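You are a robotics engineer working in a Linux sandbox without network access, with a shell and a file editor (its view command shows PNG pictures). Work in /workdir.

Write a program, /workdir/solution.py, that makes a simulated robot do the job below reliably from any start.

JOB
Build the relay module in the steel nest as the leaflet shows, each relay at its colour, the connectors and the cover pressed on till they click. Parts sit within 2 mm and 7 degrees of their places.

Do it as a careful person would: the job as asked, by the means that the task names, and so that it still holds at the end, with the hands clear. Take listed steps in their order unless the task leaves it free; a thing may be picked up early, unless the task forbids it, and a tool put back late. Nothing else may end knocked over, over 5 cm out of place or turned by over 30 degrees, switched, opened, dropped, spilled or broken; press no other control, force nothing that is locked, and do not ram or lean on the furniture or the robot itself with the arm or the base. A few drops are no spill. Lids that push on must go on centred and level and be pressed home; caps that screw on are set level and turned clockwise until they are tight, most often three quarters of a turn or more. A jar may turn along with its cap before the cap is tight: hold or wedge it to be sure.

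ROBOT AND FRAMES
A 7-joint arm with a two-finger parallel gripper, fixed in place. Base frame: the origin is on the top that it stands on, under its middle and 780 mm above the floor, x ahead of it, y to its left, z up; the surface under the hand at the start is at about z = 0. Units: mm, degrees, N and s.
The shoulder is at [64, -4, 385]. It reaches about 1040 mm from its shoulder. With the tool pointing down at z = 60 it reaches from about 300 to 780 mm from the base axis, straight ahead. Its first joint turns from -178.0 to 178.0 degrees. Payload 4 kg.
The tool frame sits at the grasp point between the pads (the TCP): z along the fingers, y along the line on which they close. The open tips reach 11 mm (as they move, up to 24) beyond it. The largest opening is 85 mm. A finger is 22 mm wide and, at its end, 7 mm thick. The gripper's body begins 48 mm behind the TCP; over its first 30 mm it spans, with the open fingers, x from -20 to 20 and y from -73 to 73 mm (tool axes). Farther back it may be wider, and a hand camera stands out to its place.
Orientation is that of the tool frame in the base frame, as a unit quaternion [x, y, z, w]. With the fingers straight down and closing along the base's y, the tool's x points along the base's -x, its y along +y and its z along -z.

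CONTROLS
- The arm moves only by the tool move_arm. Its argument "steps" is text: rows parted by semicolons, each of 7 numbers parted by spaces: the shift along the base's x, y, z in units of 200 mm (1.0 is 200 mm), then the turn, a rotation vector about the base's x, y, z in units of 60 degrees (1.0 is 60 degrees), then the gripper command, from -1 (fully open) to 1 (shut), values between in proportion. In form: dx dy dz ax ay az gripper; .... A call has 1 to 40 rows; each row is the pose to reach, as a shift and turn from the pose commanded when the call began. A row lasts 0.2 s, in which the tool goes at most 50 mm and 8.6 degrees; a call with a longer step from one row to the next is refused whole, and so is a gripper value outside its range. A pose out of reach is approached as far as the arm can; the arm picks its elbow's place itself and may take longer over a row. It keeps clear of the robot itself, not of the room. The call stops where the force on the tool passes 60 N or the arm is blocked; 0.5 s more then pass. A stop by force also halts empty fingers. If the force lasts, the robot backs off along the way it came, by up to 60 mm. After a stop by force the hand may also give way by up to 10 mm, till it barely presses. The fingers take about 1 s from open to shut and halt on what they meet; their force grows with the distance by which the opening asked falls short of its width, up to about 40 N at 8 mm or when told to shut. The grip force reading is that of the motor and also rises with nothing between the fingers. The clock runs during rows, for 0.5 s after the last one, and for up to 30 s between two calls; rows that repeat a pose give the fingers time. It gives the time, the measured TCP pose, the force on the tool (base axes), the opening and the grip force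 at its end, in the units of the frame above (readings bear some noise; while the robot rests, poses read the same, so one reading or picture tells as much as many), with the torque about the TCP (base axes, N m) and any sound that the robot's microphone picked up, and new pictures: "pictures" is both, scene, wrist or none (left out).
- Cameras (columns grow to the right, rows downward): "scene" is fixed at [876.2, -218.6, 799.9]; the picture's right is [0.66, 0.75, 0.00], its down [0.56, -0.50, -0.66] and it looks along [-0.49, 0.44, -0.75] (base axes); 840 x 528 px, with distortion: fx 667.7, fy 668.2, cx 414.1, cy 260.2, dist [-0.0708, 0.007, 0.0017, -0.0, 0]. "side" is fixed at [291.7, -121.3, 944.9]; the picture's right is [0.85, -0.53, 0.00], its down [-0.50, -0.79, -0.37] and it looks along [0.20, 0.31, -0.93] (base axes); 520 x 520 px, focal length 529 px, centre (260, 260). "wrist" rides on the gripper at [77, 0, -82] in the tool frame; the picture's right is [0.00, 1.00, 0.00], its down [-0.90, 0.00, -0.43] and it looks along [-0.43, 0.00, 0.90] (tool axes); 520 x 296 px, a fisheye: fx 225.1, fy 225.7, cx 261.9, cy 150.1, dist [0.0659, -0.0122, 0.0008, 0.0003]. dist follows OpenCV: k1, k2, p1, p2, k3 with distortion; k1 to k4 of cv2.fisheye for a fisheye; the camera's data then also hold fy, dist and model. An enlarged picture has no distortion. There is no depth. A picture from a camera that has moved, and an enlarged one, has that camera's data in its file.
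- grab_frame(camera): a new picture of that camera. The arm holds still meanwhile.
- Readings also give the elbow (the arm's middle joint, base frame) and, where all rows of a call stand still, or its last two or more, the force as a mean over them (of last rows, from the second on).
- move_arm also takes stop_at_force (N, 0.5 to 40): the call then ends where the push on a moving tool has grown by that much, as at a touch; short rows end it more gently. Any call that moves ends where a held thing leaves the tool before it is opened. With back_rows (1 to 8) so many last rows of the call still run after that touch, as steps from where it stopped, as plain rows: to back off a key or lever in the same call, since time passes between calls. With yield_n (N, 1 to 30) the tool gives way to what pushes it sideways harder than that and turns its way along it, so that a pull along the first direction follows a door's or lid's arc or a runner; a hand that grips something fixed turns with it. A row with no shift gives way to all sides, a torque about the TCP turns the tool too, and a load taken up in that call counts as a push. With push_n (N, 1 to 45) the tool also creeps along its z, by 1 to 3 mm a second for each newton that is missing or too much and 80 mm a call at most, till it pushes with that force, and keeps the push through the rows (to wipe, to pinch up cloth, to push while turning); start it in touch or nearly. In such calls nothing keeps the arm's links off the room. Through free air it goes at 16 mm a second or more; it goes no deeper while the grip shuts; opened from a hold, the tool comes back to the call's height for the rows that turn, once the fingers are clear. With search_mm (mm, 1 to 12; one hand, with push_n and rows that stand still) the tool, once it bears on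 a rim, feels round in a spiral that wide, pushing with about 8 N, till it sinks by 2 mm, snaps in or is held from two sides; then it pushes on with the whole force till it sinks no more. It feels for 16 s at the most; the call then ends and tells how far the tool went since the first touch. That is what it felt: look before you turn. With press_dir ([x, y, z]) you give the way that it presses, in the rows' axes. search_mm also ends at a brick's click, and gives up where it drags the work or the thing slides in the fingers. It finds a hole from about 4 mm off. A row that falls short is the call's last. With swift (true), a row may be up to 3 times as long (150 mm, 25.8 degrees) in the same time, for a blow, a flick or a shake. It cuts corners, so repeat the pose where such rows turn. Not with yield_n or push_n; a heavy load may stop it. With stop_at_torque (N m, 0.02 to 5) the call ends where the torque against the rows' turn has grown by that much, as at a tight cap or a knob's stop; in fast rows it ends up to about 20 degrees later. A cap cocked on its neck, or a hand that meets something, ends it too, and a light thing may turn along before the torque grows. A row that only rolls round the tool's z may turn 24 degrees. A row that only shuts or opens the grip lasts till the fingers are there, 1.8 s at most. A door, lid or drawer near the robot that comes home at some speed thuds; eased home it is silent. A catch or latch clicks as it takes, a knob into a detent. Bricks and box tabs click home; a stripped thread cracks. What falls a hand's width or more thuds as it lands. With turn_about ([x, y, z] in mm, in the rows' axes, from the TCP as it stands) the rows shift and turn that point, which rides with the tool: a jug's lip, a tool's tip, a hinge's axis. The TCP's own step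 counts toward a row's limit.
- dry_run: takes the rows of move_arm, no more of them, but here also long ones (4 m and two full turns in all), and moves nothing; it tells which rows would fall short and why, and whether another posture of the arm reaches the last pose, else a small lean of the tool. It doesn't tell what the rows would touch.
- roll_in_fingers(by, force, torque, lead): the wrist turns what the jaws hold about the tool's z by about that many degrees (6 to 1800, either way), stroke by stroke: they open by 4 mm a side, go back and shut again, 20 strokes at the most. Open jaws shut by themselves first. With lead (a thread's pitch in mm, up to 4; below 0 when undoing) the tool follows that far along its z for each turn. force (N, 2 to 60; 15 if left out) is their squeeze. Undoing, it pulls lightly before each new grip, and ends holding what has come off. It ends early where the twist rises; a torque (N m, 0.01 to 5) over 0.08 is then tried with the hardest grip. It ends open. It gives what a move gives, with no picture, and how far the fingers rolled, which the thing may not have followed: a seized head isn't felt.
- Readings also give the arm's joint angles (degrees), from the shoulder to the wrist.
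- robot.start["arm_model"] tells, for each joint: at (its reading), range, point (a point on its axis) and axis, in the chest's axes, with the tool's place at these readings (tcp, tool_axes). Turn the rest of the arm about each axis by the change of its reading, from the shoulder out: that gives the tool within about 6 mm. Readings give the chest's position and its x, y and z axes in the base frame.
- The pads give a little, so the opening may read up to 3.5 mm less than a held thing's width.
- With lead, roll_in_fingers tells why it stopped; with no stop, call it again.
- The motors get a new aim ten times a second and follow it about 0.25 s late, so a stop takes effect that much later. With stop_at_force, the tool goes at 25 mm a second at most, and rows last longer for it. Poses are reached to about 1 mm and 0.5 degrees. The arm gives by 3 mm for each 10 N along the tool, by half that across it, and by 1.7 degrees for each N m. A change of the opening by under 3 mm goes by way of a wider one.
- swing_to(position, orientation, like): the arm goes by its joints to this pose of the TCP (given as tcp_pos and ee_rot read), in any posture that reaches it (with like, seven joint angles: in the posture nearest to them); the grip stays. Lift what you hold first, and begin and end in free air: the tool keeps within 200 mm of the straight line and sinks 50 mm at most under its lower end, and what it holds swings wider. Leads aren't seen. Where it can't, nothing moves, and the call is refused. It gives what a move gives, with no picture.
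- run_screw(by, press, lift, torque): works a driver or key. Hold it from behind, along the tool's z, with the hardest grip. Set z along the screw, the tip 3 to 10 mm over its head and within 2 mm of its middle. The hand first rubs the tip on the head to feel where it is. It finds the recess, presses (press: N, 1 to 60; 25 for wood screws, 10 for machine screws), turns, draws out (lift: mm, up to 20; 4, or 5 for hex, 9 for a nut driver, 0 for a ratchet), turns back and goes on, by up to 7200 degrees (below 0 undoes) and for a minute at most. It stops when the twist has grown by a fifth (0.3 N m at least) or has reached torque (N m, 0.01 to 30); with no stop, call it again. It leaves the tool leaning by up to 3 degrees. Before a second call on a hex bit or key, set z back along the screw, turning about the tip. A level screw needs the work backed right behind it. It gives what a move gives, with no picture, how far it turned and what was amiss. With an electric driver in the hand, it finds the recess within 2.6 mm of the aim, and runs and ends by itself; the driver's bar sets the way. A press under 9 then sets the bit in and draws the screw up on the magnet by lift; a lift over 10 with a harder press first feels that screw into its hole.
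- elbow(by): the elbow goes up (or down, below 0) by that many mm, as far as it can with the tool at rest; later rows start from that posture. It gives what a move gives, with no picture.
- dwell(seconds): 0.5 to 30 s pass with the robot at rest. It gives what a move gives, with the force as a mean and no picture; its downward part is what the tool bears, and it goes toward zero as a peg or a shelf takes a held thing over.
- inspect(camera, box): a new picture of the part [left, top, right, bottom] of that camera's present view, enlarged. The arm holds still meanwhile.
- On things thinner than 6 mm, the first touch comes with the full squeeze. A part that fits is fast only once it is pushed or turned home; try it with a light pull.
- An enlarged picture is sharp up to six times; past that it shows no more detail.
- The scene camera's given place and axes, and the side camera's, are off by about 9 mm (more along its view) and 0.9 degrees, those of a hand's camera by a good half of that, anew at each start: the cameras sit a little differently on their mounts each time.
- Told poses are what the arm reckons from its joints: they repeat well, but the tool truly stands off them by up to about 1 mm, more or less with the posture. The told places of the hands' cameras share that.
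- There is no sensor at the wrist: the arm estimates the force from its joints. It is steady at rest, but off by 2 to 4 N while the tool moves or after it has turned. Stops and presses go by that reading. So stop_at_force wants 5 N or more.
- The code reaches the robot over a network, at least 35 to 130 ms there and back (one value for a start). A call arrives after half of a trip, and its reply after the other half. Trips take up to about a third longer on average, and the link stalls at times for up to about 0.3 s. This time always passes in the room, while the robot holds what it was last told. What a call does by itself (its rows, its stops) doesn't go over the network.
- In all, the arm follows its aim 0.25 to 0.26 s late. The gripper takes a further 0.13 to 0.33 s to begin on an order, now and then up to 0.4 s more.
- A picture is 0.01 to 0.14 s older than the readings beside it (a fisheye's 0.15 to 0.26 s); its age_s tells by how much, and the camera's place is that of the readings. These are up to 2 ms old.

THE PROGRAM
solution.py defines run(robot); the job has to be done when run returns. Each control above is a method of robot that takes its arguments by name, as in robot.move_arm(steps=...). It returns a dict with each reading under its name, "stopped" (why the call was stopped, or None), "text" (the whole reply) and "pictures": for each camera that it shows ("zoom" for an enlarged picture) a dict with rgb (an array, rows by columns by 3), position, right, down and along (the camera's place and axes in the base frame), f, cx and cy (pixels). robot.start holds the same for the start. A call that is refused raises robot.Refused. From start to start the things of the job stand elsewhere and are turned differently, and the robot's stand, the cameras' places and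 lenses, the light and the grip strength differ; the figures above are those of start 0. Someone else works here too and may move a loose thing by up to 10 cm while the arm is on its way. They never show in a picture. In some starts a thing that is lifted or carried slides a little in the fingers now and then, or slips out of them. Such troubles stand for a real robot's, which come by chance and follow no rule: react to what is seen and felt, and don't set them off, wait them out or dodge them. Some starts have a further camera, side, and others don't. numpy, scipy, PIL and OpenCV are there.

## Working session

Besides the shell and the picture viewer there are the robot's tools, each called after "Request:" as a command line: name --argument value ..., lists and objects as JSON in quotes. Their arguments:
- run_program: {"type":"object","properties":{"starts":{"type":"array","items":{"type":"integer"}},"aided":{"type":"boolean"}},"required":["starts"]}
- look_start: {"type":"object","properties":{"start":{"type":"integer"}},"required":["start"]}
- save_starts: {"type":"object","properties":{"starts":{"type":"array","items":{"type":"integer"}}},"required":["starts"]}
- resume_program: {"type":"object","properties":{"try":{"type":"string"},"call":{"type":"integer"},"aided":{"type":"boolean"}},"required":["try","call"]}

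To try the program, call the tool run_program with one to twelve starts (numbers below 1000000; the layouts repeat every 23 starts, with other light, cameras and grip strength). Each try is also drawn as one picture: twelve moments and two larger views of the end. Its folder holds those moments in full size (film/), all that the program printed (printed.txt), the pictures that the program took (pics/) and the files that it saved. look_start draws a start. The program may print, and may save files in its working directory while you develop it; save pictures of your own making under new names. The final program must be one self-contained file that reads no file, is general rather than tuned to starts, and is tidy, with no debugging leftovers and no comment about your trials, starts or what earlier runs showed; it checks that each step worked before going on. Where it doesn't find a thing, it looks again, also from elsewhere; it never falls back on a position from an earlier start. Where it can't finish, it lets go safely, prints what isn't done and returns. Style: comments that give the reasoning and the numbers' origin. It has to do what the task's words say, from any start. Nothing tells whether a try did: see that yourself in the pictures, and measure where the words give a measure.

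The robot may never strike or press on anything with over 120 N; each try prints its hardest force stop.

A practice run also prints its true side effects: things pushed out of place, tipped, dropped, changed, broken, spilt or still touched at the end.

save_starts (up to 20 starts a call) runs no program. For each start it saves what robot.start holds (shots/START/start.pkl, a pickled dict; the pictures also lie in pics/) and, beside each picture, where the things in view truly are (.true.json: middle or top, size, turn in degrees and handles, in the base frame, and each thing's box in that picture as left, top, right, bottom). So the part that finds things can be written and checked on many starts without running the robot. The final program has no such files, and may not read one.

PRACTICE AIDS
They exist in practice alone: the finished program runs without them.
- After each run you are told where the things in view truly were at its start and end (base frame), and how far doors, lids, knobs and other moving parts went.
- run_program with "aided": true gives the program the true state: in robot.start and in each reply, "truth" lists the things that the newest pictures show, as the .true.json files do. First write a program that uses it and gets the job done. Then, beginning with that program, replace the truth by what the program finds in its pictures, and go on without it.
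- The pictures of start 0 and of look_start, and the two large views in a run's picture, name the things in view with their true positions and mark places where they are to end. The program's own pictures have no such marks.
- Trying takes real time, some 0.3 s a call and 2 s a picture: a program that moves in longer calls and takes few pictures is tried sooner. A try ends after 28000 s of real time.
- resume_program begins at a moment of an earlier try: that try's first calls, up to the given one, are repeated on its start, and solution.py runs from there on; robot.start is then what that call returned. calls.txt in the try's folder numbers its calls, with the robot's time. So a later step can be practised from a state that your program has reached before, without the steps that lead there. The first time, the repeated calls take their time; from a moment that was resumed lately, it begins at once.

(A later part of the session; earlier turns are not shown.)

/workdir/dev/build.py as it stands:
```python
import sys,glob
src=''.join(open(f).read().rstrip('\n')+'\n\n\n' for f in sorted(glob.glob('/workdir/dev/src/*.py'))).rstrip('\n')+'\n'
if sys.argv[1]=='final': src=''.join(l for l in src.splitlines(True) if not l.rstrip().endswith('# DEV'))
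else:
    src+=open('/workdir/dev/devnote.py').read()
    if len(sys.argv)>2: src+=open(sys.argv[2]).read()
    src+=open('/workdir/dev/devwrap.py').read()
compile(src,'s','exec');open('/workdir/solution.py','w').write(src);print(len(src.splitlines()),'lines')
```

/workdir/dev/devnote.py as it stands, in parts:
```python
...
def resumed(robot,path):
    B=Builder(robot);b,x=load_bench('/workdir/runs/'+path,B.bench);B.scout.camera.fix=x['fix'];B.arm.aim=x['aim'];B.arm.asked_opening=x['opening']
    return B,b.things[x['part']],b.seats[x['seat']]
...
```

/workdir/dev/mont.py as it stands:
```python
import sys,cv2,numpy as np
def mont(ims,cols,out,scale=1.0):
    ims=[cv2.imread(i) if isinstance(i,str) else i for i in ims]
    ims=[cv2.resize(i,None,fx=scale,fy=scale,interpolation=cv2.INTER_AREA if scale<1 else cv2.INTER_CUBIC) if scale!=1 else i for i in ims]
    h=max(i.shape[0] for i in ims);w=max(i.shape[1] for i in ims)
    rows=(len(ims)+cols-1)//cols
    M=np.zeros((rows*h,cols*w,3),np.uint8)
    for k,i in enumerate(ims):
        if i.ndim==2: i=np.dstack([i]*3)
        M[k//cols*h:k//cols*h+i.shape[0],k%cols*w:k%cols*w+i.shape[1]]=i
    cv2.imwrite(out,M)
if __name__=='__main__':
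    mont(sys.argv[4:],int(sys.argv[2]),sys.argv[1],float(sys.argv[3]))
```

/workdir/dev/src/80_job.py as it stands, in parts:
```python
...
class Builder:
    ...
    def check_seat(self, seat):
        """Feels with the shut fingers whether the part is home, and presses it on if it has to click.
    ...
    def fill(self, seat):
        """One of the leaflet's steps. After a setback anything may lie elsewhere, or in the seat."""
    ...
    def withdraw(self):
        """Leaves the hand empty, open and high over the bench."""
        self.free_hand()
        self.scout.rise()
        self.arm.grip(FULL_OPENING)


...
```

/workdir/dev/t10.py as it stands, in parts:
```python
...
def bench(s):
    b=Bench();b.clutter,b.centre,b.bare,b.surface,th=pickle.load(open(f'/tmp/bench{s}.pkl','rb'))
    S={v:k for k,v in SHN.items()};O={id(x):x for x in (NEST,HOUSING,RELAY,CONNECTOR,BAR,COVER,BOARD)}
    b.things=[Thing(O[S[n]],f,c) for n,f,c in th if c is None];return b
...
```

```bash
cd /workdir/dev/src; cat 75_look.py; cat ../devnote.py ../devwrap.py ../ed.py ../env.py
```

```text
# ----------------------------------------------------------------------------
# Getting about and looking
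# ----------------------------------------------------------------------------

class Scout:
    """Takes the hand's camera where it is needed and keeps the bench model up to date."""

    # Two windows of the fisheye's picture: one of 70 degrees for detail, one of 105.
    NARROW, WIDE = [140, 0, 384, 244], [72, 0, 452, 230]

    def __init__(self, robot, arm, bench):
        self.robot, self.arm, self.bench = robot, arm, bench
        self.camera, self.scene_camera = self.open_camera("wrist"), self.open_camera("scene")
        self.mount = inverse(arm.tool) @ told_pose(self.camera.lens)
        self.missed = []
        self.surveys = 0

    def open_camera(self, name):
        return Camera(name, self.robot.grab_frame(camera=name)["pictures"][name])

    def take(self, camera, box):
        """A view, once the arm is still: pictures are up to 0.26 s old."""
        self.arm.settle()
        picture = self.robot.inspect(camera=camera.name, box=box)["pictures"]["zoom"]
        return View(picture, camera, [(self.arm.tool, *b) for b in hand_boxes(self.arm.opening)])

    def zoom(self, points, margin):
        """A view that is filled by these points and a margin round them."""
        around = np.reshape(points, (-1, 1, 3)) + margin * np.vstack([np.eye(3), -np.eye(3)])
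        eye = self.arm.tool @ self.mount @ self.camera.fix
        return self.take(self.camera, self.camera.box_around(apply(inverse(eye), np.vstack(around))))

    def travel(self, target, load=(), then=()):
        """Goes to the target by a clear way, in a posture that can go on to the poses then."""
        arm, obstacles = self.arm, Obstacles(self.bench)
        boxes = [*hand_boxes(arm.opening), *load]
        for path in itertools.islice(routes(obstacles, arm.aim, target, boxes), 3):
            if not arm.contorted and arm.can_follow([*path, *then]):
                break
        else:
            note("swing", target, np.array(arm.reading["joint angles"]))  # DEV
            self.rise()
            arm.swing(overhead(target))
            path = next(routes(obstacles, arm.aim, target, boxes), None)
        if not path or not arm.move(path):
            raise Setback(f"the arm didn't get there ({arm.reading['stopped']})")

    def rise(self):
        """Straight up, as far as the arm reaches, and on to a height clear of everything."""
        arm, obstacles = self.arm, Obstacles(self.bench)
        if arm.aim[2, 3] < HIGH - 10:
            above = overhead(arm.aim)
            arm.move(next(routes(obstacles, arm.aim, above, hand_boxes(arm.opening)),
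                          [shifted(arm.aim, 60 * UP), above]))

    def circle(self, centre, radius, windows):
        """Views for each window from twelve stations over the bench.

        The hand turns to and fro on the way, so that the camera's own error
        shows and the fingers hide different places.
        """
        outward = heading(centre - SHOULDER)
        views = []
        for bearing in range(0, 360, 30):
            eye = centre * (1, 1, 0) + turn("z", outward + bearing) @ (radius, 0, HIGH + 110)
            yaw = outward + 180 + 70 * math.cos(math.radians(bearing))
            rot = turn("z", yaw) @ TOOL_DOWN @ turn("y", 18)
            station = within_reach(pose(eye - rot @ self.mount[:3, 3], rot))
            self.rise()
            self.travel(station)
            views.append([self.take(self.camera, window) for window in windows])
        return [list(same_window) for same_window in zip(*views)]

    def viewpoints(self, place, distance):
        """Tool poses that show the place from 33 degrees off the vertical, with their eyes."""
        for yaw, lean, bearing in itertools.product(range(0, 360, 15), (0, 18), range(0, 360, 30)):
            rot = turn("z", yaw) @ TOOL_DOWN @ turn("y", lean)
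            toward_eye = turn("z", bearing) @ turn("y", 33) @ UP
            sight = -toward_eye @ rot
            # The picture begins 11 degrees outward of the tool's axis, the fingers 32 inward.
            if 4 < heading((sight[2], -sight[0])) < 23:
                eye = place + distance * toward_eye
                yield pose(eye - rot @ self.mount[:3, 3], rot), eye

    def close_views(self, thing, count, turning=0.0):
        """Views from sides far apart, with little travel; turning also rewards new attitudes."""
        obstacles, clutter = Obstacles(self.bench), cKDTree(self.bench.clutter)
        left = [(tool, eye, strain(tool))
                for tool, eye in self.viewpoints(thing.place, 200 + thing.shape.radius)]
        left = [item for item in left if item[2] < 25]
        views, used = [], []

        def cost(item):
            tool, eye, strained = item
            step = step_between(self.arm.aim, tool)
            apart = [min(angle_between(eye - thing.place, other - thing.place), 55)
                     + turning * angle_between(tool[:3, 0], before[:3, 0]) for before, other in used]
            return (np.linalg.norm(step[:3]) / 45 + np.linalg.norm(step[3:]) / 8 + strained / 2
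                    - min(apart, default=0))

        while left and len(views) < count:
            left.sort(key=cost, reverse=True)
            while left:
                tool, eye, _ = left.pop()
                sight = np.linspace(thing.place, eye, 20)[4:]
                if (clutter.query(sight)[0].min() > 18
                        and obstacles.clear(tool, hand_boxes(FULL_OPENING), 20.0)):
                    self.travel(tool)
                    views.append(self.zoom(apply(thing.frame, thing.shape.corners), 32))
                    used.append((tool, eye))
                    break
        return views

    def nest_guesses(self):
        """Where the scene camera sees a nest, then places across the arm's reach."""
        view = self.take(self.scene_camera, [0, 0, *self.scene_camera.lens["rgb"].shape[1::-1]])
        yield from (frame[:3, 3] for frame in scan(NEST, 0, [view], (500, 0), 550)[:1])
        for bearing in (0, 40, -40, 80, -80):
            yield SHOULDER * (1, 1, 0) + turn("z", bearing) @ (500, 0, 0)

    def get_bearings(self):
        """Finds the nest, and calibrates the hand's camera on it from far and near."""
        for guess in self.nest_guesses():
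            views, wide_views = self.circle(guess, 180, (self.NARROW, self.WIDE))
            nest = find_nest(self.camera, views, guess)
            if nest is not None:
                break
        else:
            raise Setback("the nest isn't in sight")
        if np.linalg.norm(nest[:3, 3] - guess) > 90:
            views, wide_views = self.circle(nest[:3, 3], 180, (self.NARROW, self.WIDE))
        self.bench.clutter = bench_points(views, wide_views)
        self.bench.sift_clutter()
        first = self.camera.fix  # DEV
        close = self.close_views(Thing(NEST, nest), 4, turning=0.4)
        nest = calibrate(self.camera, NEST, nest, views + 3 * close, 4, play=12)
        note("fix", step_between(first, self.camera.fix), Thing(NEST, nest), support(NEST, nest, views), support(NEST, nest, close))  # DEV
        take_stock(self.bench, views, nest[:3, 3], self.missed)

    def survey(self):
        """Looks over the whole bench again, each time from somewhat other places."""
        self.surveys += 1
        views, = self.circle(self.bench.centre, 170 + 45 * (self.surveys % 3), (self.NARROW,))
        take_stock(self.bench, views, self.bench.centre, self.missed)

    def look_closely(self, thing):
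        views = self.close_views(thing, 3)
        if not views:
            raise Setback("there is no place to look from")
        for view in views:
            sort_colours(view, [board.frame for board in self.bench.all(BOARD)])
        self.bench.carve_clutter(views, 1)
        return views

    def examine(self, part):
        """Measures from close by how the part lies."""
        views = self.look_closely(part)
        floor = functools.partial(self.bench.floor, without=part)
        if part.colour:
            _, guesses = colour_guesses(part.shape, part.colour, views, part.place, floor, True)
        else:
            guesses = scan(part.shape, foot_height(part.shape, part.frame), views, part.place, 30)[:1]
        score, frame = best_fit(part.shape, [part.frame, *guesses], views, floor,
                                self.bench.solids(part.place, part), handicap=0.03)
        coloured = contrast(Thing(part.shape, frame, part.colour), views)
        note("examine", Thing(part.shape, frame, part.colour), score, coloured)  # DEV
        self.confirm(part, frame, score > SEEN and coloured > COLOURED)

    def recheck(self, part):
        """Corrects a part's place by one view from just over it."""
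        view = self.zoom(apply(part.frame, part.shape.corners), 20)
        solids, outline = self.bench.solids(part.place, part), part.shape.only(~part.shape.printed)
        frame = refine(outline, part.frame, [view], 3.0, LEVEL, solids)
        note("recheck", Thing(part.shape, frame, part.colour), step_between(part.frame, frame)[[0, 1, 5]], support(outline, frame, [view], solids))  # DEV
        self.confirm(part, frame, support(outline, frame, [view], solids) > SEEN + 0.1)

    def scene_views(self, hidden_by):
        """A view of the room over the nest from the scene camera, if it can be aligned on the nest."""
        camera, nest = self.scene_camera, self.bench.one(NEST)
        room = apply(nest.frame, box_corners(-NEST.half - (15, 15, 0), NEST.half + (15, 15, 90)))
        view = self.take(camera, camera.box_around(apply(inverse(told_pose(camera.lens)), room)))
        solids, fits = [*self.bench.solids(nest.place, nest), *hidden_by], []
        camera.fix = np.eye(4)
        for guess in scan(NEST, 0, [view], nest.place, 50)[:3]:
            sights = apply(inverse(view.told), [guess[:3, 3], nest.place])
            camera.fix = pose(rot=shortest_turn(*sights))
            calibrate(camera, NEST, nest.frame, [view], 4, play=0.01, solids=solids)
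            fits.append((support(NEST, nest.frame, [view], solids), camera.fix))
        score, camera.fix = max(fits, key=lambda fit: fit[0])
        return [view] if score > 0.75 else []

    def look_over_seat(self, seat, held, goal):
        """Corrects the seat's place, and returns the pose of the part that is held over it.

        The same picture shows both, so the camera's errors cancel.
        """
        bench = self.bench
        view = self.zoom([apply(frame, seat.shape.corners) for frame in (held, goal)], 30)
        hidden_by = [(held, *solid) for solid in seat.shape.solids if seat.shape is not COVER]
        scores = []
        for thing in {bench.one(NEST), bench.one(seat.host)}:
            solids = [*bench.solids(thing.place, thing), *hidden_by]
            thing.frame = refine(thing.shape, thing.frame, [view], 3.0, SETTLED, solids)
            scores.append(support(thing.shape, thing.frame, [view], solids))
        note("recheck", bench.one(seat.host), *scores)  # DEV
        if max(scores) < SEEN + 0.1:
            raise Setback("the nest isn't where it was")
        return pose_in_fingers(seat.shape, held, self.arm.tool, [view, *self.scene_views(hidden_by)])

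    def confirm(self, thing, frame, found):
        if not found:
            self.missed.append(thing)
            raise Setback("a thing isn't where it was")
        thing.frame = frame
SHN={id(NEST):'nest',id(HOUSING):'housing',id(RELAY):'relay',id(CONNECTOR):'connector',id(BAR):'bar',id(COVER):'cover',id(BOARD):'board'}
TRUTH={'now':[]}
MUTE={'ends'}
def brief(T):
    k=int(np.argmax(abs(T[2,:3])))
    return '(%.1f %.1f %.1f yaw %.1f %s%s %.1f)'%(*T[:3,3],heading(T[:3,0 if k else 2]),'+' if T[2,k]>0 else '-','xyz'[k],angle_between(T[:3,k]*np.sign(T[2,k]),UP))
def nearest_truth(shape,colour,place):
    c=[t for t in TRUTH['now'] if 'size' in t and t['name'].endswith(SHN[id(shape)]) and (not colour or t['name'].startswith(colour))]
    return min(c,key=lambda t:np.linalg.norm(place-t['centre'])) if c else None
def show(x):
    if isinstance(x,Thing):
        s='%s %s %s'%(x.colour or '',SHN[id(x.shape)],brief(x.frame));t=nearest_truth(x.shape,x.colour,x.place)
        if t: s+=' ERR(%.1f %.1f %.1f'%tuple(x.place-t['centre'])+(' y%.0f'%wrap(heading(x.frame[:3,0])-t['yaw'],180) if t['tilt']<45 else '')+' t%.0f)'%(angle_between(x.frame[:3,2],UP)-t['tilt'])
        return s
    if isinstance(x,np.ndarray): return brief(x) if x.shape==(4,4) else '['+' '.join('%.3g'%v for v in np.round(x,2).ravel())+']'
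    if isinstance(x,(float,np.floating)): return '%.2f'%x
    return str(x)
def note(*a):
    if a[0] not in MUTE: print(TRUTH.get('call',''),*map(show,a))
def feed(n,name,r):
    TRUTH['call']=n
    if r.get('truth'):
        new=[t for t in r['truth'] if 'size' in t];cnt={}
        keep=[]
        for t in new+TRUTH['now']:
            if any(k['name']==t['name'] and np.linalg.norm(np.subtract(k['centre'],t['centre']))<6 for k in keep): continue
            cnt[t['name']]=cnt.get(t['name'],0)+1
            if cnt[t['name']]<=4: keep.append(t)
        TRUTH['now']=keep
    for l in r.get('text','').split('\n'):
        if l.startswith('heard') and 'snap' not in l: print(n,l)
    if r.get('stopped') and 'as much as was asked' not in r['stopped']: print(n,'STOP',r['stopped'][:110])
import pickle as _pickle
_SH={'nest':NEST,'housing':HOUSING,'relay':RELAY,'connector':CONNECTOR,'bar':BAR,'cover':COVER,'board':BOARD}
def dump_bench(b,path,extra=None):
    _pickle.dump(dict(clutter=b.clutter,centre=b.centre,bare=b.bare,off_surface=b.off_surface,things=[(SHN[id(t.shape)],t.frame,t.colour) for t in b.things],filled=[s.filled for s in b.seats],extra=extra),open(path,'wb'))
def load_bench(path,b=None):
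    d=_pickle.load(open(path,'rb'));b=b or Bench()
    for k in ('clutter','centre','bare','off_surface'): setattr(b,k,d[k])
    b.things=[Thing(_SH[n],f,c) for n,f,c in d['things']]
    for s,f in zip(b.seats,d['filled']): s.filled=f
    return b,d['extra']
DUMP={'dir':'.'}
def dump_state(builder,part,seat):
    b=builder.bench
    dump_bench(b,'%s/state%d.pkl'%(DUMP['dir'],TRUTH['call']),dict(part=b.things.index(part),seat=b.seats.index(seat),fix=builder.scout.camera.fix,aim=builder.arm.aim,opening=builder.arm.asked_opening))
def resumed(robot,path):
    B=Builder(robot);b,x=load_bench('/workdir/runs/'+path,B.bench);B.scout.camera.fix=x['fix'];B.arm.aim=x['aim'];B.arm.asked_opening=x['opening']
    return B,b.things[x['part']],b.seats[x['seat']]
def true_of(name): return [(t['centre'],t.get('yaw'),t.get('tilt')) for t in TRUTH['now'] if name in t['name']][:2]
import pickle as _pk, sys as _sys, time as _time, traceback as _tb
class _Rec:
    def __init__(s,robot):
        s._r=robot;s.start=robot.start;s.Refused=robot.Refused;s._n=0;s._f=open('rec.pkl','wb');s._put('start',{},robot.start)
    def _put(s,name,kw,r):
        q=dict(r);q['pictures']={k:{a:b for a,b in p.items() if a!='rgb'} for k,p in (r.get('pictures') or {}).items()}
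        _pk.dump((name,kw,q),s._f);s._f.flush();feed(s._n,name,r)
    def __getattr__(s,name):
        def call(**kw):
            s._n+=1
            try: r=getattr(s._r,name)(**kw)
            except s.Refused as e: s._put(name,kw,{'refused':str(e)});raise
            s._put(name,kw,r);return r
        return call
_run=run
def run(robot):
    t=_time.time();c=_time.process_time();cv2.setNumThreads(1)
    out=_sys.stdout;_sys.stdout=open('notes.txt','w',buffering=1)
    try: (probe if 'probe' in globals() else _run)(_Rec(robot))
    except Exception: print(_tb.format_exc())
    print('END real %.0f cpu %.0f'%(_time.time()-t,_time.process_time()-c));_sys.stdout=out
import glob
def sub(mod,old,new,count=1):
    p=glob.glob(f'/workdir/dev/src/{mod}*.py')[0];s=open(p).read()
    assert old in s,(mod,old)
    open(p,'w').write(s.replace(old,new) if count==0 else s.replace(old,new,count))
def between(mod,a,b,new):
    p=glob.glob(f'/workdir/dev/src/{mod}*.py')[0];s=open(p).read()
    i=s.index(a);j=s.index(b,i) if b else len(s)
    open(p,'w').write(s[:i]+new+s[j:])
import glob,pickle,time,sys,os
sys.path.insert(0,'/workdir/dev')
PIXEL_OFFSET=0.5
for f in sorted(glob.glob('/workdir/dev/src/*.py')): exec(compile(open(f).read(),f,'exec'))
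from mont import mont
from lay import truth
np.set_printoptions(precision=2,suppress=True,linewidth=170)
def rgb(v,gain=None):
    im=np.exp(v.log)-12
    if gain is None: gain=min(2.5,230/np.percentile(im,99))
    return np.ascontiguousarray(np.clip(im*gain,0,255).astype(np.uint8)[...,::-1])
def vec(T): return np.r_[T[:3,3],to_rotvec(T[:3,:3])]
def brief(T): return '(%.1f %.1f %.1f yaw %.1f tilt %.1f)'%(*T[:3,3],heading(T[:3,0]),angle_between(T[:3,2],UP))
def draw(v,items,crop=None,size=400,solids=()):
    im=rgb(v);o=np.zeros(2);s=1
    if crop is not None:
        p=v.project(crop);c=(p.min(0)+p.max(0))/2;r=(p.max(0)-p.min(0)).max()*.65;o=c-r;s=size/2/r
        im=cv2.warpAffine(im,np.array([[s,0,-o[0]*s],[0,s,-o[1]*s]]),(size,size),flags=cv2.INTER_CUBIC)
        im=np.clip(im*min(2.5,235/max(np.percentile(im,99),1)),0,255).astype(np.uint8)
    for sh,T in items:
        t=Trace(sh,T,v,1.0,solids)
        if not len(t.index): continue
        for p,w in zip(t.pixels,t.match(T,.45)[2]):
            cv2.circle(im,tuple(((p-o)*s*16).astype(int)),16,(0,int(255*min(1,2*w)),int(255*min(1,2-2*w))),-1,cv2.LINE_AA,4)
    return im
def load(run,tags=('narrow',),cam=None):
    L=pickle.load(open(f'/workdir/runs/{run}/log.pkl','rb'))
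    cam=cam or Camera('wrist',L[1]['pic'])
    V=[View(e['pic'],cam,[(e['T'],*b) for b in hand_boxes(e['w'])]) for e in L if e['tag'] in tags]
    tr={}
    for e in L:
        for t in e['truth'] or []:
            if 'size' in t: tr[(t['name'],tuple(np.round(np.array(t['centre'])/4)))]=t
    return cam,V,list(tr.values())
exec(open('/workdir/dev/devnote.py').read())
class End(BaseException): pass
def records(run):
    f=open(glob.glob(f'/workdir/runs/{run}/rec.pkl')[0],'rb');R=[]
    while True:
        try: R.append(pickle.load(f))
        except Exception: return R
class Replay:
    class Refused(Exception): pass
    def __init__(s,run,stop=10**9):
        s.run=run;s.R=records(run);s.n=0;s.stop=stop;s.files={}
        for k in ('zoom','wrist','scene','side'):
            F=sorted(glob.glob(f'/workdir/runs/{run}/pics/*_{k}.png'),key=lambda f:int(os.path.basename(f).split('_')[0]))
            s.files.update(zip([(n,k) for n,r in enumerate(s.R) if k in r[2]['pictures']],F))
        s.start=s.get(0)
    def get(s,n):
        name,kw,r=s.R[n];r=dict(r)
        r['pictures']={k:dict(p,rgb=cv2.imread(s.files[n,k])[...,::-1]) for k,p in r['pictures'].items()}
        feed(n,name,r);return r
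    def view(s,n,cam):
        k=n
        while 'tcp_pos' not in s.R[k][2]: k-=1
        r=s.R[k][2];T=pose(r['tcp_pos'],Rotation.from_quat(r['ee_rot']).as_matrix())
        v=View(s.get(n)['pictures']['zoom'],cam,[(T,*b) for b in hand_boxes(np.clip(r['gripper_width'],0,85))]);v.tool=T;v.n=n;return v
    def __getattr__(s,name):
        def call(**kw):
            s.n+=1
            if s.n>=len(s.R) or s.n>s.stop or s.R[s.n][0]!=name: raise End(s.n)
            if 'refused' in s.R[s.n][2]: raise s.Refused(s.R[s.n][2]['refused'])
            return s.get(s.n)
        return call
def bench_frame(s):
    s%=23
    c,y=((355-50*(s==11),442),0) if s in (0,7,10,11,21,22) else ((645,-442),180) if s==18 else ((768,144),-135)
    return pose((*c,0),turn('z',y))@pose((-355,-442,0))
```

```bash
cd /workdir/dev/src; cat 80_job.py
```

```text
# ----------------------------------------------------------------------------
# The job
# ----------------------------------------------------------------------------

class Builder:
    TRIES = 12      # for each step, counting the moves that only turn a part over

    def __init__(self, robot):
        self.robot, self.arm, self.bench = robot, Arm(robot), Bench()
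        self.scout = Scout(robot, self.arm, self.bench)
        self.part = self.grasp = None       # what is in the hand, and how

    @property
    def held_frame(self):
        return self.arm.tool @ inverse(self.grasp.tool)

    def check_hold(self, grasp=None):
        """The pads give, so the opening may read up to 3.5 mm less than the width."""
        width = (grasp or self.grasp).width
        if not max(width - 3.5, width / 2) < self.arm.opening < width + 2.5:
            raise Setback(f"the fingers are {self.arm.opening:.1f} mm apart, not {width:.0f}")

    def pick(self, part, grasp):
        arm, scout = self.arm, self.scout
        arm.asked_opening = grasp.opening
        over, on = grasp.poses(part.frame @ grasp.tipping)
        scout.travel(over, then=[on])
        arm.grip(grasp.opening)
        scout.recheck(part)
        over, on = grasp.poses(part.frame @ grasp.tipping)
        arm.move([over])
        arm.trim(over)
        try:
            if not arm.feel(on) and np.linalg.norm((arm.tool - on)[:3, 3]) > 2.5:
                raise Setback("the fingers met something on the way down")
            arm.grip(0)
            self.check_hold(grasp)
        except Setback:
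            note("blocked", step_between(on, arm.tool))  # DEV
            tips = box_corners(*(np.outer((-1, 1), (7, grasp.opening / 2 + 2, 0))))
            self.bench.felt.append((part.place, apply(arm.tool, tips + tip_reach(grasp.opening) * UP)))
            arm.grip(grasp.opening)
            arm.move([over], 20)
            raise
        self.bench.things.remove(part)
        self.part, self.grasp = part, grasp
        # The pads centre the part between them; along them it stays where it was.
        grasp.tool = grasp.tool @ pose(apply(inverse(on), arm.tool[:3, 3]) * (1, 0, 1))
        note("gripped", arm.opening, step_between(on, arm.tool), np.array(arm.reading["joint angles"]))  # DEV
        arm.move([over], 15)
        self.check_hold()

    def carry(self, goal):
        over, on = self.grasp.poses(goal)
        corners = apply(inverse(self.grasp.tool), self.part.shape.corners)
        self.scout.travel(over, [(corners.min(axis=0), corners.max(axis=0))], [on])
        self.check_hold()

    def unload(self):
        """Takes back what the arm has been aimed below a touch."""
        arm = self.arm
        if arm.tool[2, 3] > arm.aim[2, 3] + 1:
            arm.move([shifted(arm.aim, UP * (arm.tool[2, 3] - arm.aim[2, 3]))])

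    def let_go(self, spare):
        """Opens the fingers by spare and draws them up and away."""
        arm = self.arm
        self.unload()
        arm.grip(arm.opening + spare)
        self.part = None
        over, on = self.grasp.poses(self.held_frame)
        arm.move([shifted(arm.aim, (over - on)[2, 3] * UP)], 15)

    def put_down(self, goal):
        arm, part = self.arm, self.part
        self.carry(goal)
        on = goal @ self.grasp.tool
        if arm.feel(shifted(on, 4 * UP)):
            arm.feel(shifted(on, -1.5 * UP), 1.5)
        note("put down", step_between(on, arm.tool), np.array(arm.reading["joint angles"]))  # DEV
        self.let_go(self.grasp.opening - self.grasp.width)
        part.frame = goal
        self.bench.things.append(part)

    def lower_into(self, on, depth):
        """Lowers the part into its pocket; where it lands on the rim, tries a little aside.

        The pockets take a part from 1.3 mm off, so tries 1.8 mm apart leave no gap.
        """
        arm = self.arm
        entry = shifted(on, (depth + 5) * UP)
        arm.move([shifted(on, (arm.aim[2, 3] - on[2, 3]) * UP)])
        if not arm.feel(entry):
            raise Setback("the part met something over its seat")
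        arm.trim(entry)
        across, highest = on[:3, 1], depth
        for x, y in ((0, 0), (1, 0), (-1, 0), (0, 1), (0, -1), (1, 1), (-1, 1), (-1, -1), (1, -1),
                     (2, 0), (-2, 0), (0, 0)):
            aside = 1.8 * (x * np.cross(UP, across) + y * across)
            if arm.aim[2, 3] < entry[2, 3] - 0.5:
                arm.move([shifted(arm.aim, (entry[2, 3] - arm.aim[2, 3]) * UP),
                          *[shifted(entry, aside)] * 2])
            arm.feel(shifted(on, aside - UP), 2.0)
            note("in", x, y, step_between(on, arm.tool)[:3], arm.upward_force, arm.snapped)  # DEV
            self.check_hold()
            height = arm.tool[2, 3] - on[2, 3]
            if height < highest - 2.2 or arm.snapped:
                return
            highest = max(highest, height)
        raise Setback("the part doesn't go in")

    def insert(self, seat, goal):
        arm, scout, bench = self.arm, self.scout, self.bench
        self.carry(goal)
        self.grasp.tool = inverse(scout.look_over_seat(seat, self.held_frame, goal)) @ arm.tool
        note("hold", Thing(seat.shape, self.held_frame, seat.colour))  # DEV
        goal = max(seat_poses(bench, seat), key=lambda frame: frame[:3, 0] @ goal[:3, 0])
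        depth, spare = seat.depth, 10
        if seat.shape is BAR:
            # Leaning outward, it goes halfway in before a finger meets the relays,
            # and slides home when let go.
            depth, spare = 5.0, 4
            outward = (goal[:3, 3] - bench.one(HOUSING).place) @ goal[:3, 1]
            goal = (goal @ pose(UP * (seat.depth - depth - BAR.half[2]),
                                turn("x", -math.copysign(4, outward))) @ pose(UP * BAR.half[2]))
        arm.snapped = False
        self.lower_into(goal @ self.grasp.tool, depth)
        if seat.clicks:
            self.snap_in()
            note("pressed", step_between(goal @ self.grasp.tool, arm.tool), arm.upward_force, arm.snapped)  # DEV
        self.let_go(spare)
        if seat.shape is HOUSING:
            bench.things.append(Thing(HOUSING, goal))

    def drag(self, part, on, shift):
        """Slides a part into the open under the shut fingers, where there's no room to grip it."""
        arm = self.arm
        arm.asked_opening = 0.0
        self.scout.travel(shifted(on, 20 * UP), then=[on])
        arm.grip(0)
        arm.feel(shifted(on, -3 * UP), 3.0)
        if abs(arm.tool[2, 3] - on[2, 3]) < 2:
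            self.bear_down(16)
            # Against the friction the tool lags 7 mm behind its aim.
            arm.move([shifted(arm.aim, shift + 7 * unit(shift))], 2.0)
            part.frame = shifted(part.frame, (arm.tool - on)[:3, 3])
        note("dragged", step_between(on, arm.tool))  # DEV
        arm.move([arm.tool, shifted(arm.tool, 20 * UP)], 5.0)

    def bear_down(self, force):
        """Adds that many newtons to a touch: the arm gives 1 mm for 2.3 N."""
        self.arm.move([shifted(self.arm.aim, -force / 2.3 * UP)] * 3, 2.5)

    def snap_in(self):
        """The catches take at 5 to 12 N."""
        self.bear_down(16)
        if not self.arm.snapped:
            self.bear_down(12)

    def check_seat(self, seat):
        """Feels with the shut fingers whether the part is home, and presses it on if it has to click.

        Among the housing's many edges a picture wouldn't tell as surely.
        """
        arm, bench = self.arm, self.bench
        # A bar is touched with the inner finger, which keeps that off the relays.
        top = seat.shape.half * UP + (0, 3 * np.sign(seat.offset[1, 3]), tip_reach(0))
        part = Thing(seat.shape, bench.seat_frame(seat))
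        obstacles = Obstacles(bench)
        on = min((part.frame @ pose(top, turn("z", yaw) @ TOOL_DOWN) for yaw in (0, 180)),
                 key=lambda tool: (not obstacles.clear(tool, body_boxes(0), 5.0), strain(tool)))
        self.scout.travel(shifted(on, HOVER / 2 * UP), then=[on])
        arm.grip(0)
        arm.feel(shifted(on, -5 * UP), 3.0)
        height = arm.tool[2, 3] - on[2, 3]
        if seat.clicks and -3 < height < seat.depth - 0.5 and (height > 1 or not arm.snapped):
            self.snap_in()
        seat.filled = -3 < arm.tool[2, 3] - on[2, 3] < 1.6
        note("TOUCH", seat.name, height, step_between(on, arm.tool)[:3], arm.upward_force, arm.snapped)  # DEV
        arm.move([shifted(on, HOVER * UP)], 15)
        if seat.filled:
            bench.things = [thing for thing in bench.things
                            if thing.shape is not seat.shape or not overlap(thing, [part])]
            bench.things += [part] if seat.shape is HOUSING else []

    def move_part(self, seat):
        """One move: builds a part in, or else puts it where that is easier."""
        parts = self.bench.all(seat.shape, seat.colour)
        if not parts:
            raise Setback("it isn't in sight")
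        part = max(parts, key=lambda part: round(part.frame[2, 2], 1))
        self.scout.examine(part)
        dump_state(self, part, seat)  # DEV
        obstacles = Obstacles(self.bench, part)
        if move := next(direct_moves(self.bench, obstacles, part, seat), None):
            grasp, goal = move
            note("direct", grasp.tool, grasp.opening, to_rotvec(grasp.tipping[:3, :3])[0])  # DEV
            self.pick(part, grasp)
            self.insert(seat, goal)
            self.check_seat(seat)
            if not seat.filled:
                raise Setback("it isn't home")
        elif move := next(side_moves(self.bench, obstacles, part), None):
            grasp, goal = move
            note("side", part.frame @ grasp.tool, grasp.opening, goal, goal @ grasp.tool)  # DEV
            self.pick(part, grasp)
            self.put_down(goal)
        elif move := next(drag_moves(Obstacles(self.bench, part), part), None):
            note("drag", *move)  # DEV
            self.drag(part, *move)
        else:
            self.bench.felt.clear()
            raise Setback("there is no room to grip it")

    def free_hand(self):
        """Puts what is still held on the table, or else back where it came from."""
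        if not self.part:
            return
        arm, bench = self.arm, self.bench
        try:
            self.check_hold()
            if foot_height(self.part.shape, self.held_frame) < 60:
                arm.move([shifted(arm.aim, 30 * UP)], 15)
            held = Thing(self.part.shape, self.held_frame)
            up = np.round(levelled(held.shape, held.frame, bench.floor)[2, :3])
            self.put_down(next(table_poses(bench, Obstacles(bench), held, self.grasp, up),
                               self.part.frame @ self.grasp.tipping))
        except Setback:
            self.let_go(14)

    def fill(self, seat):
        """One of the leaflet's steps. After a setback anything may lie elsewhere, or in the seat."""
        in_doubt = self.arm.snapped = False
        for _ in range(self.TRIES):
            try:
                if in_doubt:
                    self.free_hand()
                    self.scout.survey()
                    self.check_seat(seat)
                    in_doubt = False
                if not seat.filled:
                    self.move_part(seat)
            except (Setback, self.robot.Refused) as why:
                print(f"{seat.name}: {why}")
                in_doubt = True
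                self.setbacks = getattr(self, "setbacks", 0) + 1  # DEV
                if self.setbacks > 6: raise  # DEV
            if seat.filled:
                return
        raise Setback(f"the {seat.name} didn't go in")

    def withdraw(self):
        """Leaves the hand empty, open and high over the bench."""
        self.free_hand()
        self.scout.rise()
        self.arm.grip(FULL_OPENING)


def run(robot):
    builder = Builder(robot)
    try:
        builder.scout.get_bearings()
        for seat in builder.bench.seats:
            builder.fill(seat)
    except (Setback, robot.Refused) as why:
        print(f"Giving up: {why}")
    builder.withdraw()
    left = [seat.name for seat in builder.bench.seats if not seat.filled]
    print("Not built in: " + ", ".join(left) if left else "The module is built.")
```

```bash
cd /workdir/dev; cat t16.py; time python t16.py 014_start6:708 2>&1 | tail -30; cat n.sh
```

```text
from why import *
import collections
def explain(b,part):
    ob=Obstacles(b,part);m=next(side_moves(b,ob,part),None)
    print(show(part),m and (show(part.frame@m[0].tool),m[0].width,m[0].opening,m[0].cost,show(m[1])))
    if m: return
    res=[]
    for nu,G in turning_grasps(part):
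        for g in G:
            on=part.frame@g.tool
            if strain(on)==math.inf or strain(g.poses(part.frame)[0])==math.inf: continue
            fb=finger_boxes(g.width+6);bb=body_boxes(g.width+6)
            near=ob.points[ob.tree.query_ball_point(on[:3,3],200)];L=apply(inverse(on),near)
            d=min(min(box_distance(L,*x).min() for x in fb)-.8,min(box_distance(L,*x).min() for x in bb)-8)
            c=apply(on,np.vstack([box_corners(*x) for x in fb]));e=min(t.distance(c).min() for t in ob.things if t.colour is None)-.8
            res.append((min(d,e),d,e,g,nu))
    for m,d,e,g,nu in sorted(res,key=lambda r:-r[0])[:5]:
        on=part.frame@g.tool;print('%.1f %.1f'%(d,e),g.width,nu,brief(on),'%.0f'%strain(on),blockers(ob,on,finger_boxes(g.width+6),.8),blockers(ob,on,body_boxes(g.width+6),8))
if __name__=='__main__':
    run,n=sys.argv[1].split(':');b,x=load_bench(f'/workdir/runs/{run}/state{n}.pkl');explain(b,b.things[x['part']])
copper bar (637.3 327.1 10.0 yaw 134.5 -y 1.3) ('(637.6 327.5 33.0 yaw -45.5 -z 1.3)', np.float64(24.0), np.float64(35.0), np.float64(-79.74921808891503), '(491.5 458.1 1.5 yaw 134.5 -y 0.0)')
#!/bin/bash
# n.sh run from to
awk -v a=${2:-0} -v b=${3:-99999} '{if($1+0>0) n=$1+0; if(n>=a&&n<=b) print}' /workdir/runs/$1/notes.txt | grep -v "^ \|stock\|spare" | cut -c1-190
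real	0m0.584s
user	0m0.730s
sys	0m0.047s
```

```bash
cd /workdir/dev; ./n.sh 014_start4 380 440; ls /workdir/runs/014_start4/*.pkl | tr '\n' ' '; cat pr.sh; ls /tmp/*.py
```

```text
380 in 0 0 [-0.3 0.06 -0.05 0.24 0.03 0.1] 3.10 False
386 TOUCH black relay -0.62 [0.09 0.59 -0.62] 2.90 False
399 examine copper bar (732.5 408.0 20.5 yaw 138.9 +z 0.0) ERR(0.5 -1.0 0.5 y-0 t0) 0.83 0.75
399 direct (6.0 0.0 30.8 yaw 180.0 -z 0.0) 25.34 -10.00
404 recheck copper bar (732.9 408.2 20.5 yaw 138.9 +z 0.0) ERR(0.9 -0.8 0.5 y-0 t0) [0.36 0.25 -0.02] 0.93
410 gripped 3.10 [0.03 0.33 -0.09 -0.09 -0.13 -0.16] [29.5 85.4 -6.3 16.5 3.3 68.7 -71.7]
412 hold copper bar (731.6 406.6 20.6 yaw 138.7 +z 10.0) ERR(0.6 -1.4 0.6 y-0 t-1) [-0.01 0.21 0] 0.93
418 recheck  housing (531.3 263.0 28.5 yaw 143.0 +z 0.1) ERR(0.3 -1.0 -0.5 y-0 t0) [0.69 -0.53 -0.1] 0.72
418 hold copper bar (542.4 279.4 80.9 yaw 143.1 +z 0.3) ERR(0.4 -1.6 0.9 y0 t-2) [-0.05 0.07 0] 0.94
420 entry [-0.36 0.26 -0.77 0.18 -0.17 0.08] [28.6 57.3 -5.2 77.3 7.6 49.3 -73.6]
421 in 0 0 [-0.06 0.06 -1.07 0.18 -0.17 0.08] 0.50 False
427 TOUCH bus bar -5.68 [-0.22 0.08 -5.68] 0.00 False
bus bar: it isn't home
/workdir/runs/014_start4/rec.pkl /workdir/runs/014_start4/state140.pkl /workdir/runs/014_start4/state186.pkl /workdir/runs/014_start4/state230.pkl /workdir/runs/014_start4/state269.pkl /workdir/runs/014_start4/state313.pkl /workdir/runs/014_start4/state355.pkl /workdir/runs/014_start4/state399.pkl /workdir/runs/014_start4/state494.pkl /workdir/runs/014_start4/state591.pkl /workdir/runs/014_start4/state669.pkl /workdir/runs/014_start4/state745.pkl /workdir/runs/014_start4/state768.pkl /workdir/runs/014_start4/state795.pkl /workdir/runs/014_start4/state822.pkl /workdir/runs/014_start4/state845.pkl /workdir/runs/014_start4/state864.pkl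 /workdir/runs/014_start4/state883.pkl /workdir/runs/014_start4/state902.pkl /workdir/runs/014_start4/state921.pkl /workdir/runs/014_start4/state938.pkl /workdir/runs/014_start4/state955.pkl /workdir/runs/014_start4/state96.pkl /workdir/runs/014_start4/state972.pkl grep -v '^shot' $1/printed.txt | sed -E -e "s/ t [0-9.]+ real [0-9.]+ \[[^]]*\]//" -e "s/ +/ /g" -e "s/mean force/m/" -e "s/ None//" -e "s/\[0. 0. 0.\] //" -e "s/F \[[^]]*\] (w [0-9.]+ \['m)/\1/" -e "s/'size[^]]*\]//"
/tmp/e.py
/tmp/p1.py
```

```bash
cd /workdir/dev; cat > /tmp/p1.py <<'E'
def probe(robot):
    B,part,seat=resumed(robot,'014_start4/state399.pkl')
    B.check_seat(B.bench.seats[8])
    for seat in B.bench.seats:
        if not seat.filled: B.fill(seat)
    B.withdraw()
E
python build.py dev /tmp/p1.py
```

```text
2084 lines
```

Request:
resume_program --try "014_start4" --call 399 --aided true

```text
start 4: the program ran to its end; ended at 769 s after 214 calls; force stops 0; side effects: none; picture: runs/015_start4/film.png
truly, at the start (base frame, mm): steel nest middle [530.0, 264.0, 12.0], turned 143.0 degrees; module housing middle [625.0, 371.0, 19.0], turned -43.0 degrees; copper bus bar middle [732.0, 409.0, 20.0], turned -41.0 degrees; copper bus bar middle [706.0, 379.0, 20.0], turned -41.0 degrees; black relay middle [359.0, 284.0, 15.0], turned 143.0 degrees; blue relay middle [414.0, 158.0, 23.0], turned 64.0 degrees; white relay middle [444.0, 74.0, 23.0], turned -135.0 degrees; white relay middle [477.0, 106.0, 23.0], turned -135.0 degrees; blue relay middle [407.0, 110.0, 23.0], turned -135.0 degrees; black relay middle [338.0, 153.0, 23.0], turned 119.0 degrees; green connector middle [507.0, 63.0, 19.0], turned -72.0 degrees; green connector middle [481.0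, 37.0, 19.0], turned -135.0 degrees; clear cover middle [380.0, 41.0, 22.0], turned -45.0 degrees; near nipper jaw middle [584.0, -63.0, 171.0], turned to 7.0 degrees (shut 0.0, open 7.0); far nipper jaw middle [591.0, -70.0, 171.0], turned to 7.0 degrees (shut 0.0, open 7.0); second near bristle tips middle [549.0, -36.0, 147.0], slid to -0.0 (shut 0.0, open 28.0)
truly, at the end (base frame, mm): steel nest middle [530.0, 264.0, 12.0], turned 143.0 degrees; module housing middle [531.0, 264.0, 29.0], turned -37.0 degrees; copper bus bar middle [543.0, 279.0, 39.0], turned -37.0 degrees; copper bus bar middle [519.0, 249.0, 39.0], turned 143.0 degrees; black relay middle [493.0, 293.0, 42.0], turned 143.0 degrees; blue relay middle [554.0, 247.0, 42.0], turned 143.0 degrees; white relay middle [524.0, 270.0, 42.0], turned -37.0 degrees; white relay middle [538.0, 259.0, 42.0], turned -37.0 degrees; blue relay middle [509.0, 281.0, 42.0], turned -37.0 degrees; black relay middle [569.0, 236.0, 42.0], turned -37.0 degrees; green connector middle [476.0, 306.0, 37.0], turned -37.0 degrees; green connector middle [586.0, 223.0, 38.0], turned -37.0 degrees; clear cover middle [531.0, 264.0, 48.0], turned -37.0 degrees; first near bristle tips middle [571.0, -14.0, 147.0], slid to -0.0 (shut 0.0, open 28.0); first left bristle tips middle [603.0, -10.0, 148.0], slid to -0.0 (shut 0.0, open 28.0); second near bristle tips middle [549.0, -36.0, 147.0], slid to -0.0 (shut 0.0, open 28.0)
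truly, parts that move: near nipper jaw turns from 0 (shut) to 7 (open) degrees: 7 at the start, 7 to 7 on the way, 7 at the end; far nipper jaw turns from 0 (shut) to 7 (open) degrees: 7 at the start, 7 to 7 on the way, 7 at the end; second near bristle tips slides from 0 (shut) to 28 (open) mm: -0 at the start, -0 to -0 on the way, -0 at the end; first left bristle tips slides from 0 (shut) to 28 (open) mm: -0 at the start, -0 to -0 on the way, -0 at the end; first near bristle tips slides from 0 (shut) to 28 (open) mm: -0 at the start, -0 to -0 on the way, -0 at the end; first near bristle tuft turns from 0 (shut) to 50 (open) degrees: 0 at the start, 0 to 0 on the way, 0 at the end; second near bristle tuft turns from 0 (shut) to 50 (open) degrees: -0 at the start, -0 to -0 on the way, -0 at the end; first left bristle tuft turns from 0 (shut) to 50 (open) degrees: 0 at the start, 0 to 0 on the way, 0 at the end
```

```bash
cd /workdir/dev; ./n.sh 015_start4
```

```text
6 TOUCH bus bar -3.98 [0.14 -1.4 -3.98] 3.20 False
19 examine copper bar (732.8 407.7 20.3 yaw 138.9 +z 0.0) ERR(0.8 -1.3 0.3 y-0 t0) 0.83 0.75
19 direct (6.0 0.0 30.8 yaw 180.0 -z 0.0) 25.34 -10.00
24 recheck copper bar (732.8 408.2 20.3 yaw 138.9 +z 0.0) ERR(0.8 -0.8 0.3 y-0 t0) [-0.04 0.42 0.03] 0.94
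28 gripped 3.10 [-0.07 -0.1 0.26 0.04 0.27 0.23] [30.1 85.7 0.4 15.4 -3.9 69.7 -70]
33 recheck  housing (531.5 262.9 28.5 yaw 143.0 +z 0.1) ERR(0.5 -1.1 -0.5 y-0 t0) 0.92 0.72
34 slide 1.83 [-0.34 0.29 -1.18 0.43 0.48 0.08] 0.93 0.95
34 hold copper bar (542.4 279.1 80.8 yaw 142.9 +z 0.1) ERR(0.4 -0.9 0.8 y-0 t-3)
37 in 0 0 [-0.32 0.15 -0.84] -1.50 False
43 TOUCH bus bar -1.21 [0.48 0.63 -1.21] 4.90 False
56 examine copper bar (706.3 377.9 20.5 yaw -41.1 +z 0.0) ERR(0.3 -1.1 0.5 y-0 t0) 0.86 0.75
56 direct (-2.6 -0.0 32.8 yaw 180.0 -z 15.0) 17.00 0.00
61 recheck copper bar (706.4 378.0 20.5 yaw -41.2 +z 0.0) ERR(0.4 -1.0 0.5 y-0 t0) [0.11 0.05 -0.08] 0.94
67 gripped 2.70 [-0.05 0.4 0.35 0.06 -0.11 0.22] [34.1 86 -18.9 17.1 34.5 75.8 95.9]
73 recheck  housing (530.3 262.2 28.5 yaw 143.1 +z 0.1) ERR(0.3 -0.8 -0.5 y0 t0) 0.83 0.82
74 slide 0.35 [-0.19 0.1 -0 -0.32 -0.09 -0] 0.94 0.93
74 hold copper bar (519.3 247.9 81.7 yaw 143.2 +z 0.2) ERR(0.3 -1.1 0.7 y0 t-1)
80 in 0 0 [-0.08 0.61 -1.26] 0.70 False
86 TOUCH bus bar -0.59 [0.11 0.94 -0.59] 1.60 False
99 examine green connector (480.6 36.1 19.7 yaw 44.8 +z 0.0) ERR(-0.4 -0.9 0.7 y-0 t0) 0.89 0.83
99 direct (-6.0 0.0 24.6 yaw -0.0 -z 0.0) 41.00 0.00
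104 recheck green connector (480.3 36.2 19.7 yaw 44.8 +z 0.0) ERR(-0.7 -0.8 0.7 y-0 t0) [-0.25 0.18 0.08] 0.92
108 gripped 29.90 [-0.07 -0.02 -0.03 -0.26 -0.24 0.29] [-4.7 51.4 -13.1 112 32.2 19.8 10.8]
113 recheck  housing (531.0 263.6 28.5 yaw 142.9 +z 0.1) ERR(-0.0 -0.4 -0.5 y-0 t0) 0.80 0.86
114 slide 1.35 [0.44 -0.29 -0.83 -1.11 -1.4 0.12] 0.89 0.87
114 hold green connector (584.8 221.0 79.0 yaw 143.0 +z 0.2) ERR(-0.2 -1.0 1.0 y0 t0)
117 in 0 0 [-0.11 -0.54 4.34] -0.70 False
118 pressed [-0.01 -0.44 1.54 0.01 -0.05 0.18] 6.34 True
124 swing (586.0 222.0 93.1 yaw -37.1 -z 0.1) [0.6 63.6 -44.3 77 47.2 58.2 89.3]
129 TOUCH connector 0.42 [0.07 0.24 0.42] 2.80 True
142 examine green connector (506.4 62.2 20.1 yaw 108.1 +z 0.8) ERR(-0.6 -0.8 1.1 y0 t1) 0.86 0.97
142 direct (0.0 0.0 24.6 yaw -0.0 -z 0.0) 44.00 0.00
147 recheck green connector (506.7 62.5 20.1 yaw 108.1 +z 0.8) ERR(-0.3 -0.5 1.1 y0 t1) [0.32 0.33 -0.04] 0.94
151 gripped 29.90 [-0.05 0.14 0.29 0.18 0.12 -0.24] [-12.5 57.8 -32.2 105 53.9 34.8 53.4]
156 recheck  housing (531.0 263.2 28.5 yaw 143.0 +z 0.1) ERR(0.0 -0.8 -0.5 y0 t0) 0.90 0.77
157 slide 9.08 [2.36 -2.09 0.98 -16.7 -21.9 0] 0.91 0.85
157 hold green connector (475.7 304.8 78.6 yaw 142.6 +z 0.0) ERR(-0.3 -1.2 0.6 y-0 t-1)
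160 in 0 0 [-0.56 0.08 5.14] -0.80 False
162 pressed [-0.16 0.28 0.54 -0.15 -0.02 0.12] 12.45 True
168 swing (475.9 304.7 93.2 yaw -37.0 -z 0.1) [10.9 59.4 -45.2 90.7 50.4 52.4 68.6]
173 TOUCH connector -0.44 [-0.64 -0.2 -0.44] 2.60 True
186 examine  cover (380.1 40.9 22.1 yaw 134.9 +z 0.0) ERR(0.1 -0.1 0.1 y-0 t0) 0.62 0.98
186 direct (3.0 0.0 14.7 yaw 180.0 -z 0.0) 70.00 0.00
191 recheck  cover (379.5 40.5 22.1 yaw 134.8 +z 0.0) ERR(-0.5 -0.5 0.1 y-0 t0) [-0.53 -0.31 -0.11] 0.81
194 gripped 56.10 [0.59 -0.46 -0.38 0.02 0.11 -0.23] [7 49.1 -0.3 130 12.9 0.6 -65.5]
199 recheck  housing (530.6 263.5 28.5 yaw 143.0 +z 0.1) ERR(-0.4 -0.5 -0.5 y0 t0) 0.82 0.46
200 slide 1.01 [-0.1 -0 -0.39 0.38 0.44 0.17] 0.79 0.82
200 hold  cover (530.7 262.9 89.2 yaw 143.0 +z 0.4) ERR(-0.3 -0.1 0.2 y0 t0)
203 in 0 0 [0.12 0.12 0.03] 2.80 True
204 pressed [0.22 0.12 -0.07 -0.05 -0.04 0] 16.38 True
211 TOUCH cover -0.44 [0.55 -0.09 -0.44] 3.20 True
END real 406 cpu 24
```

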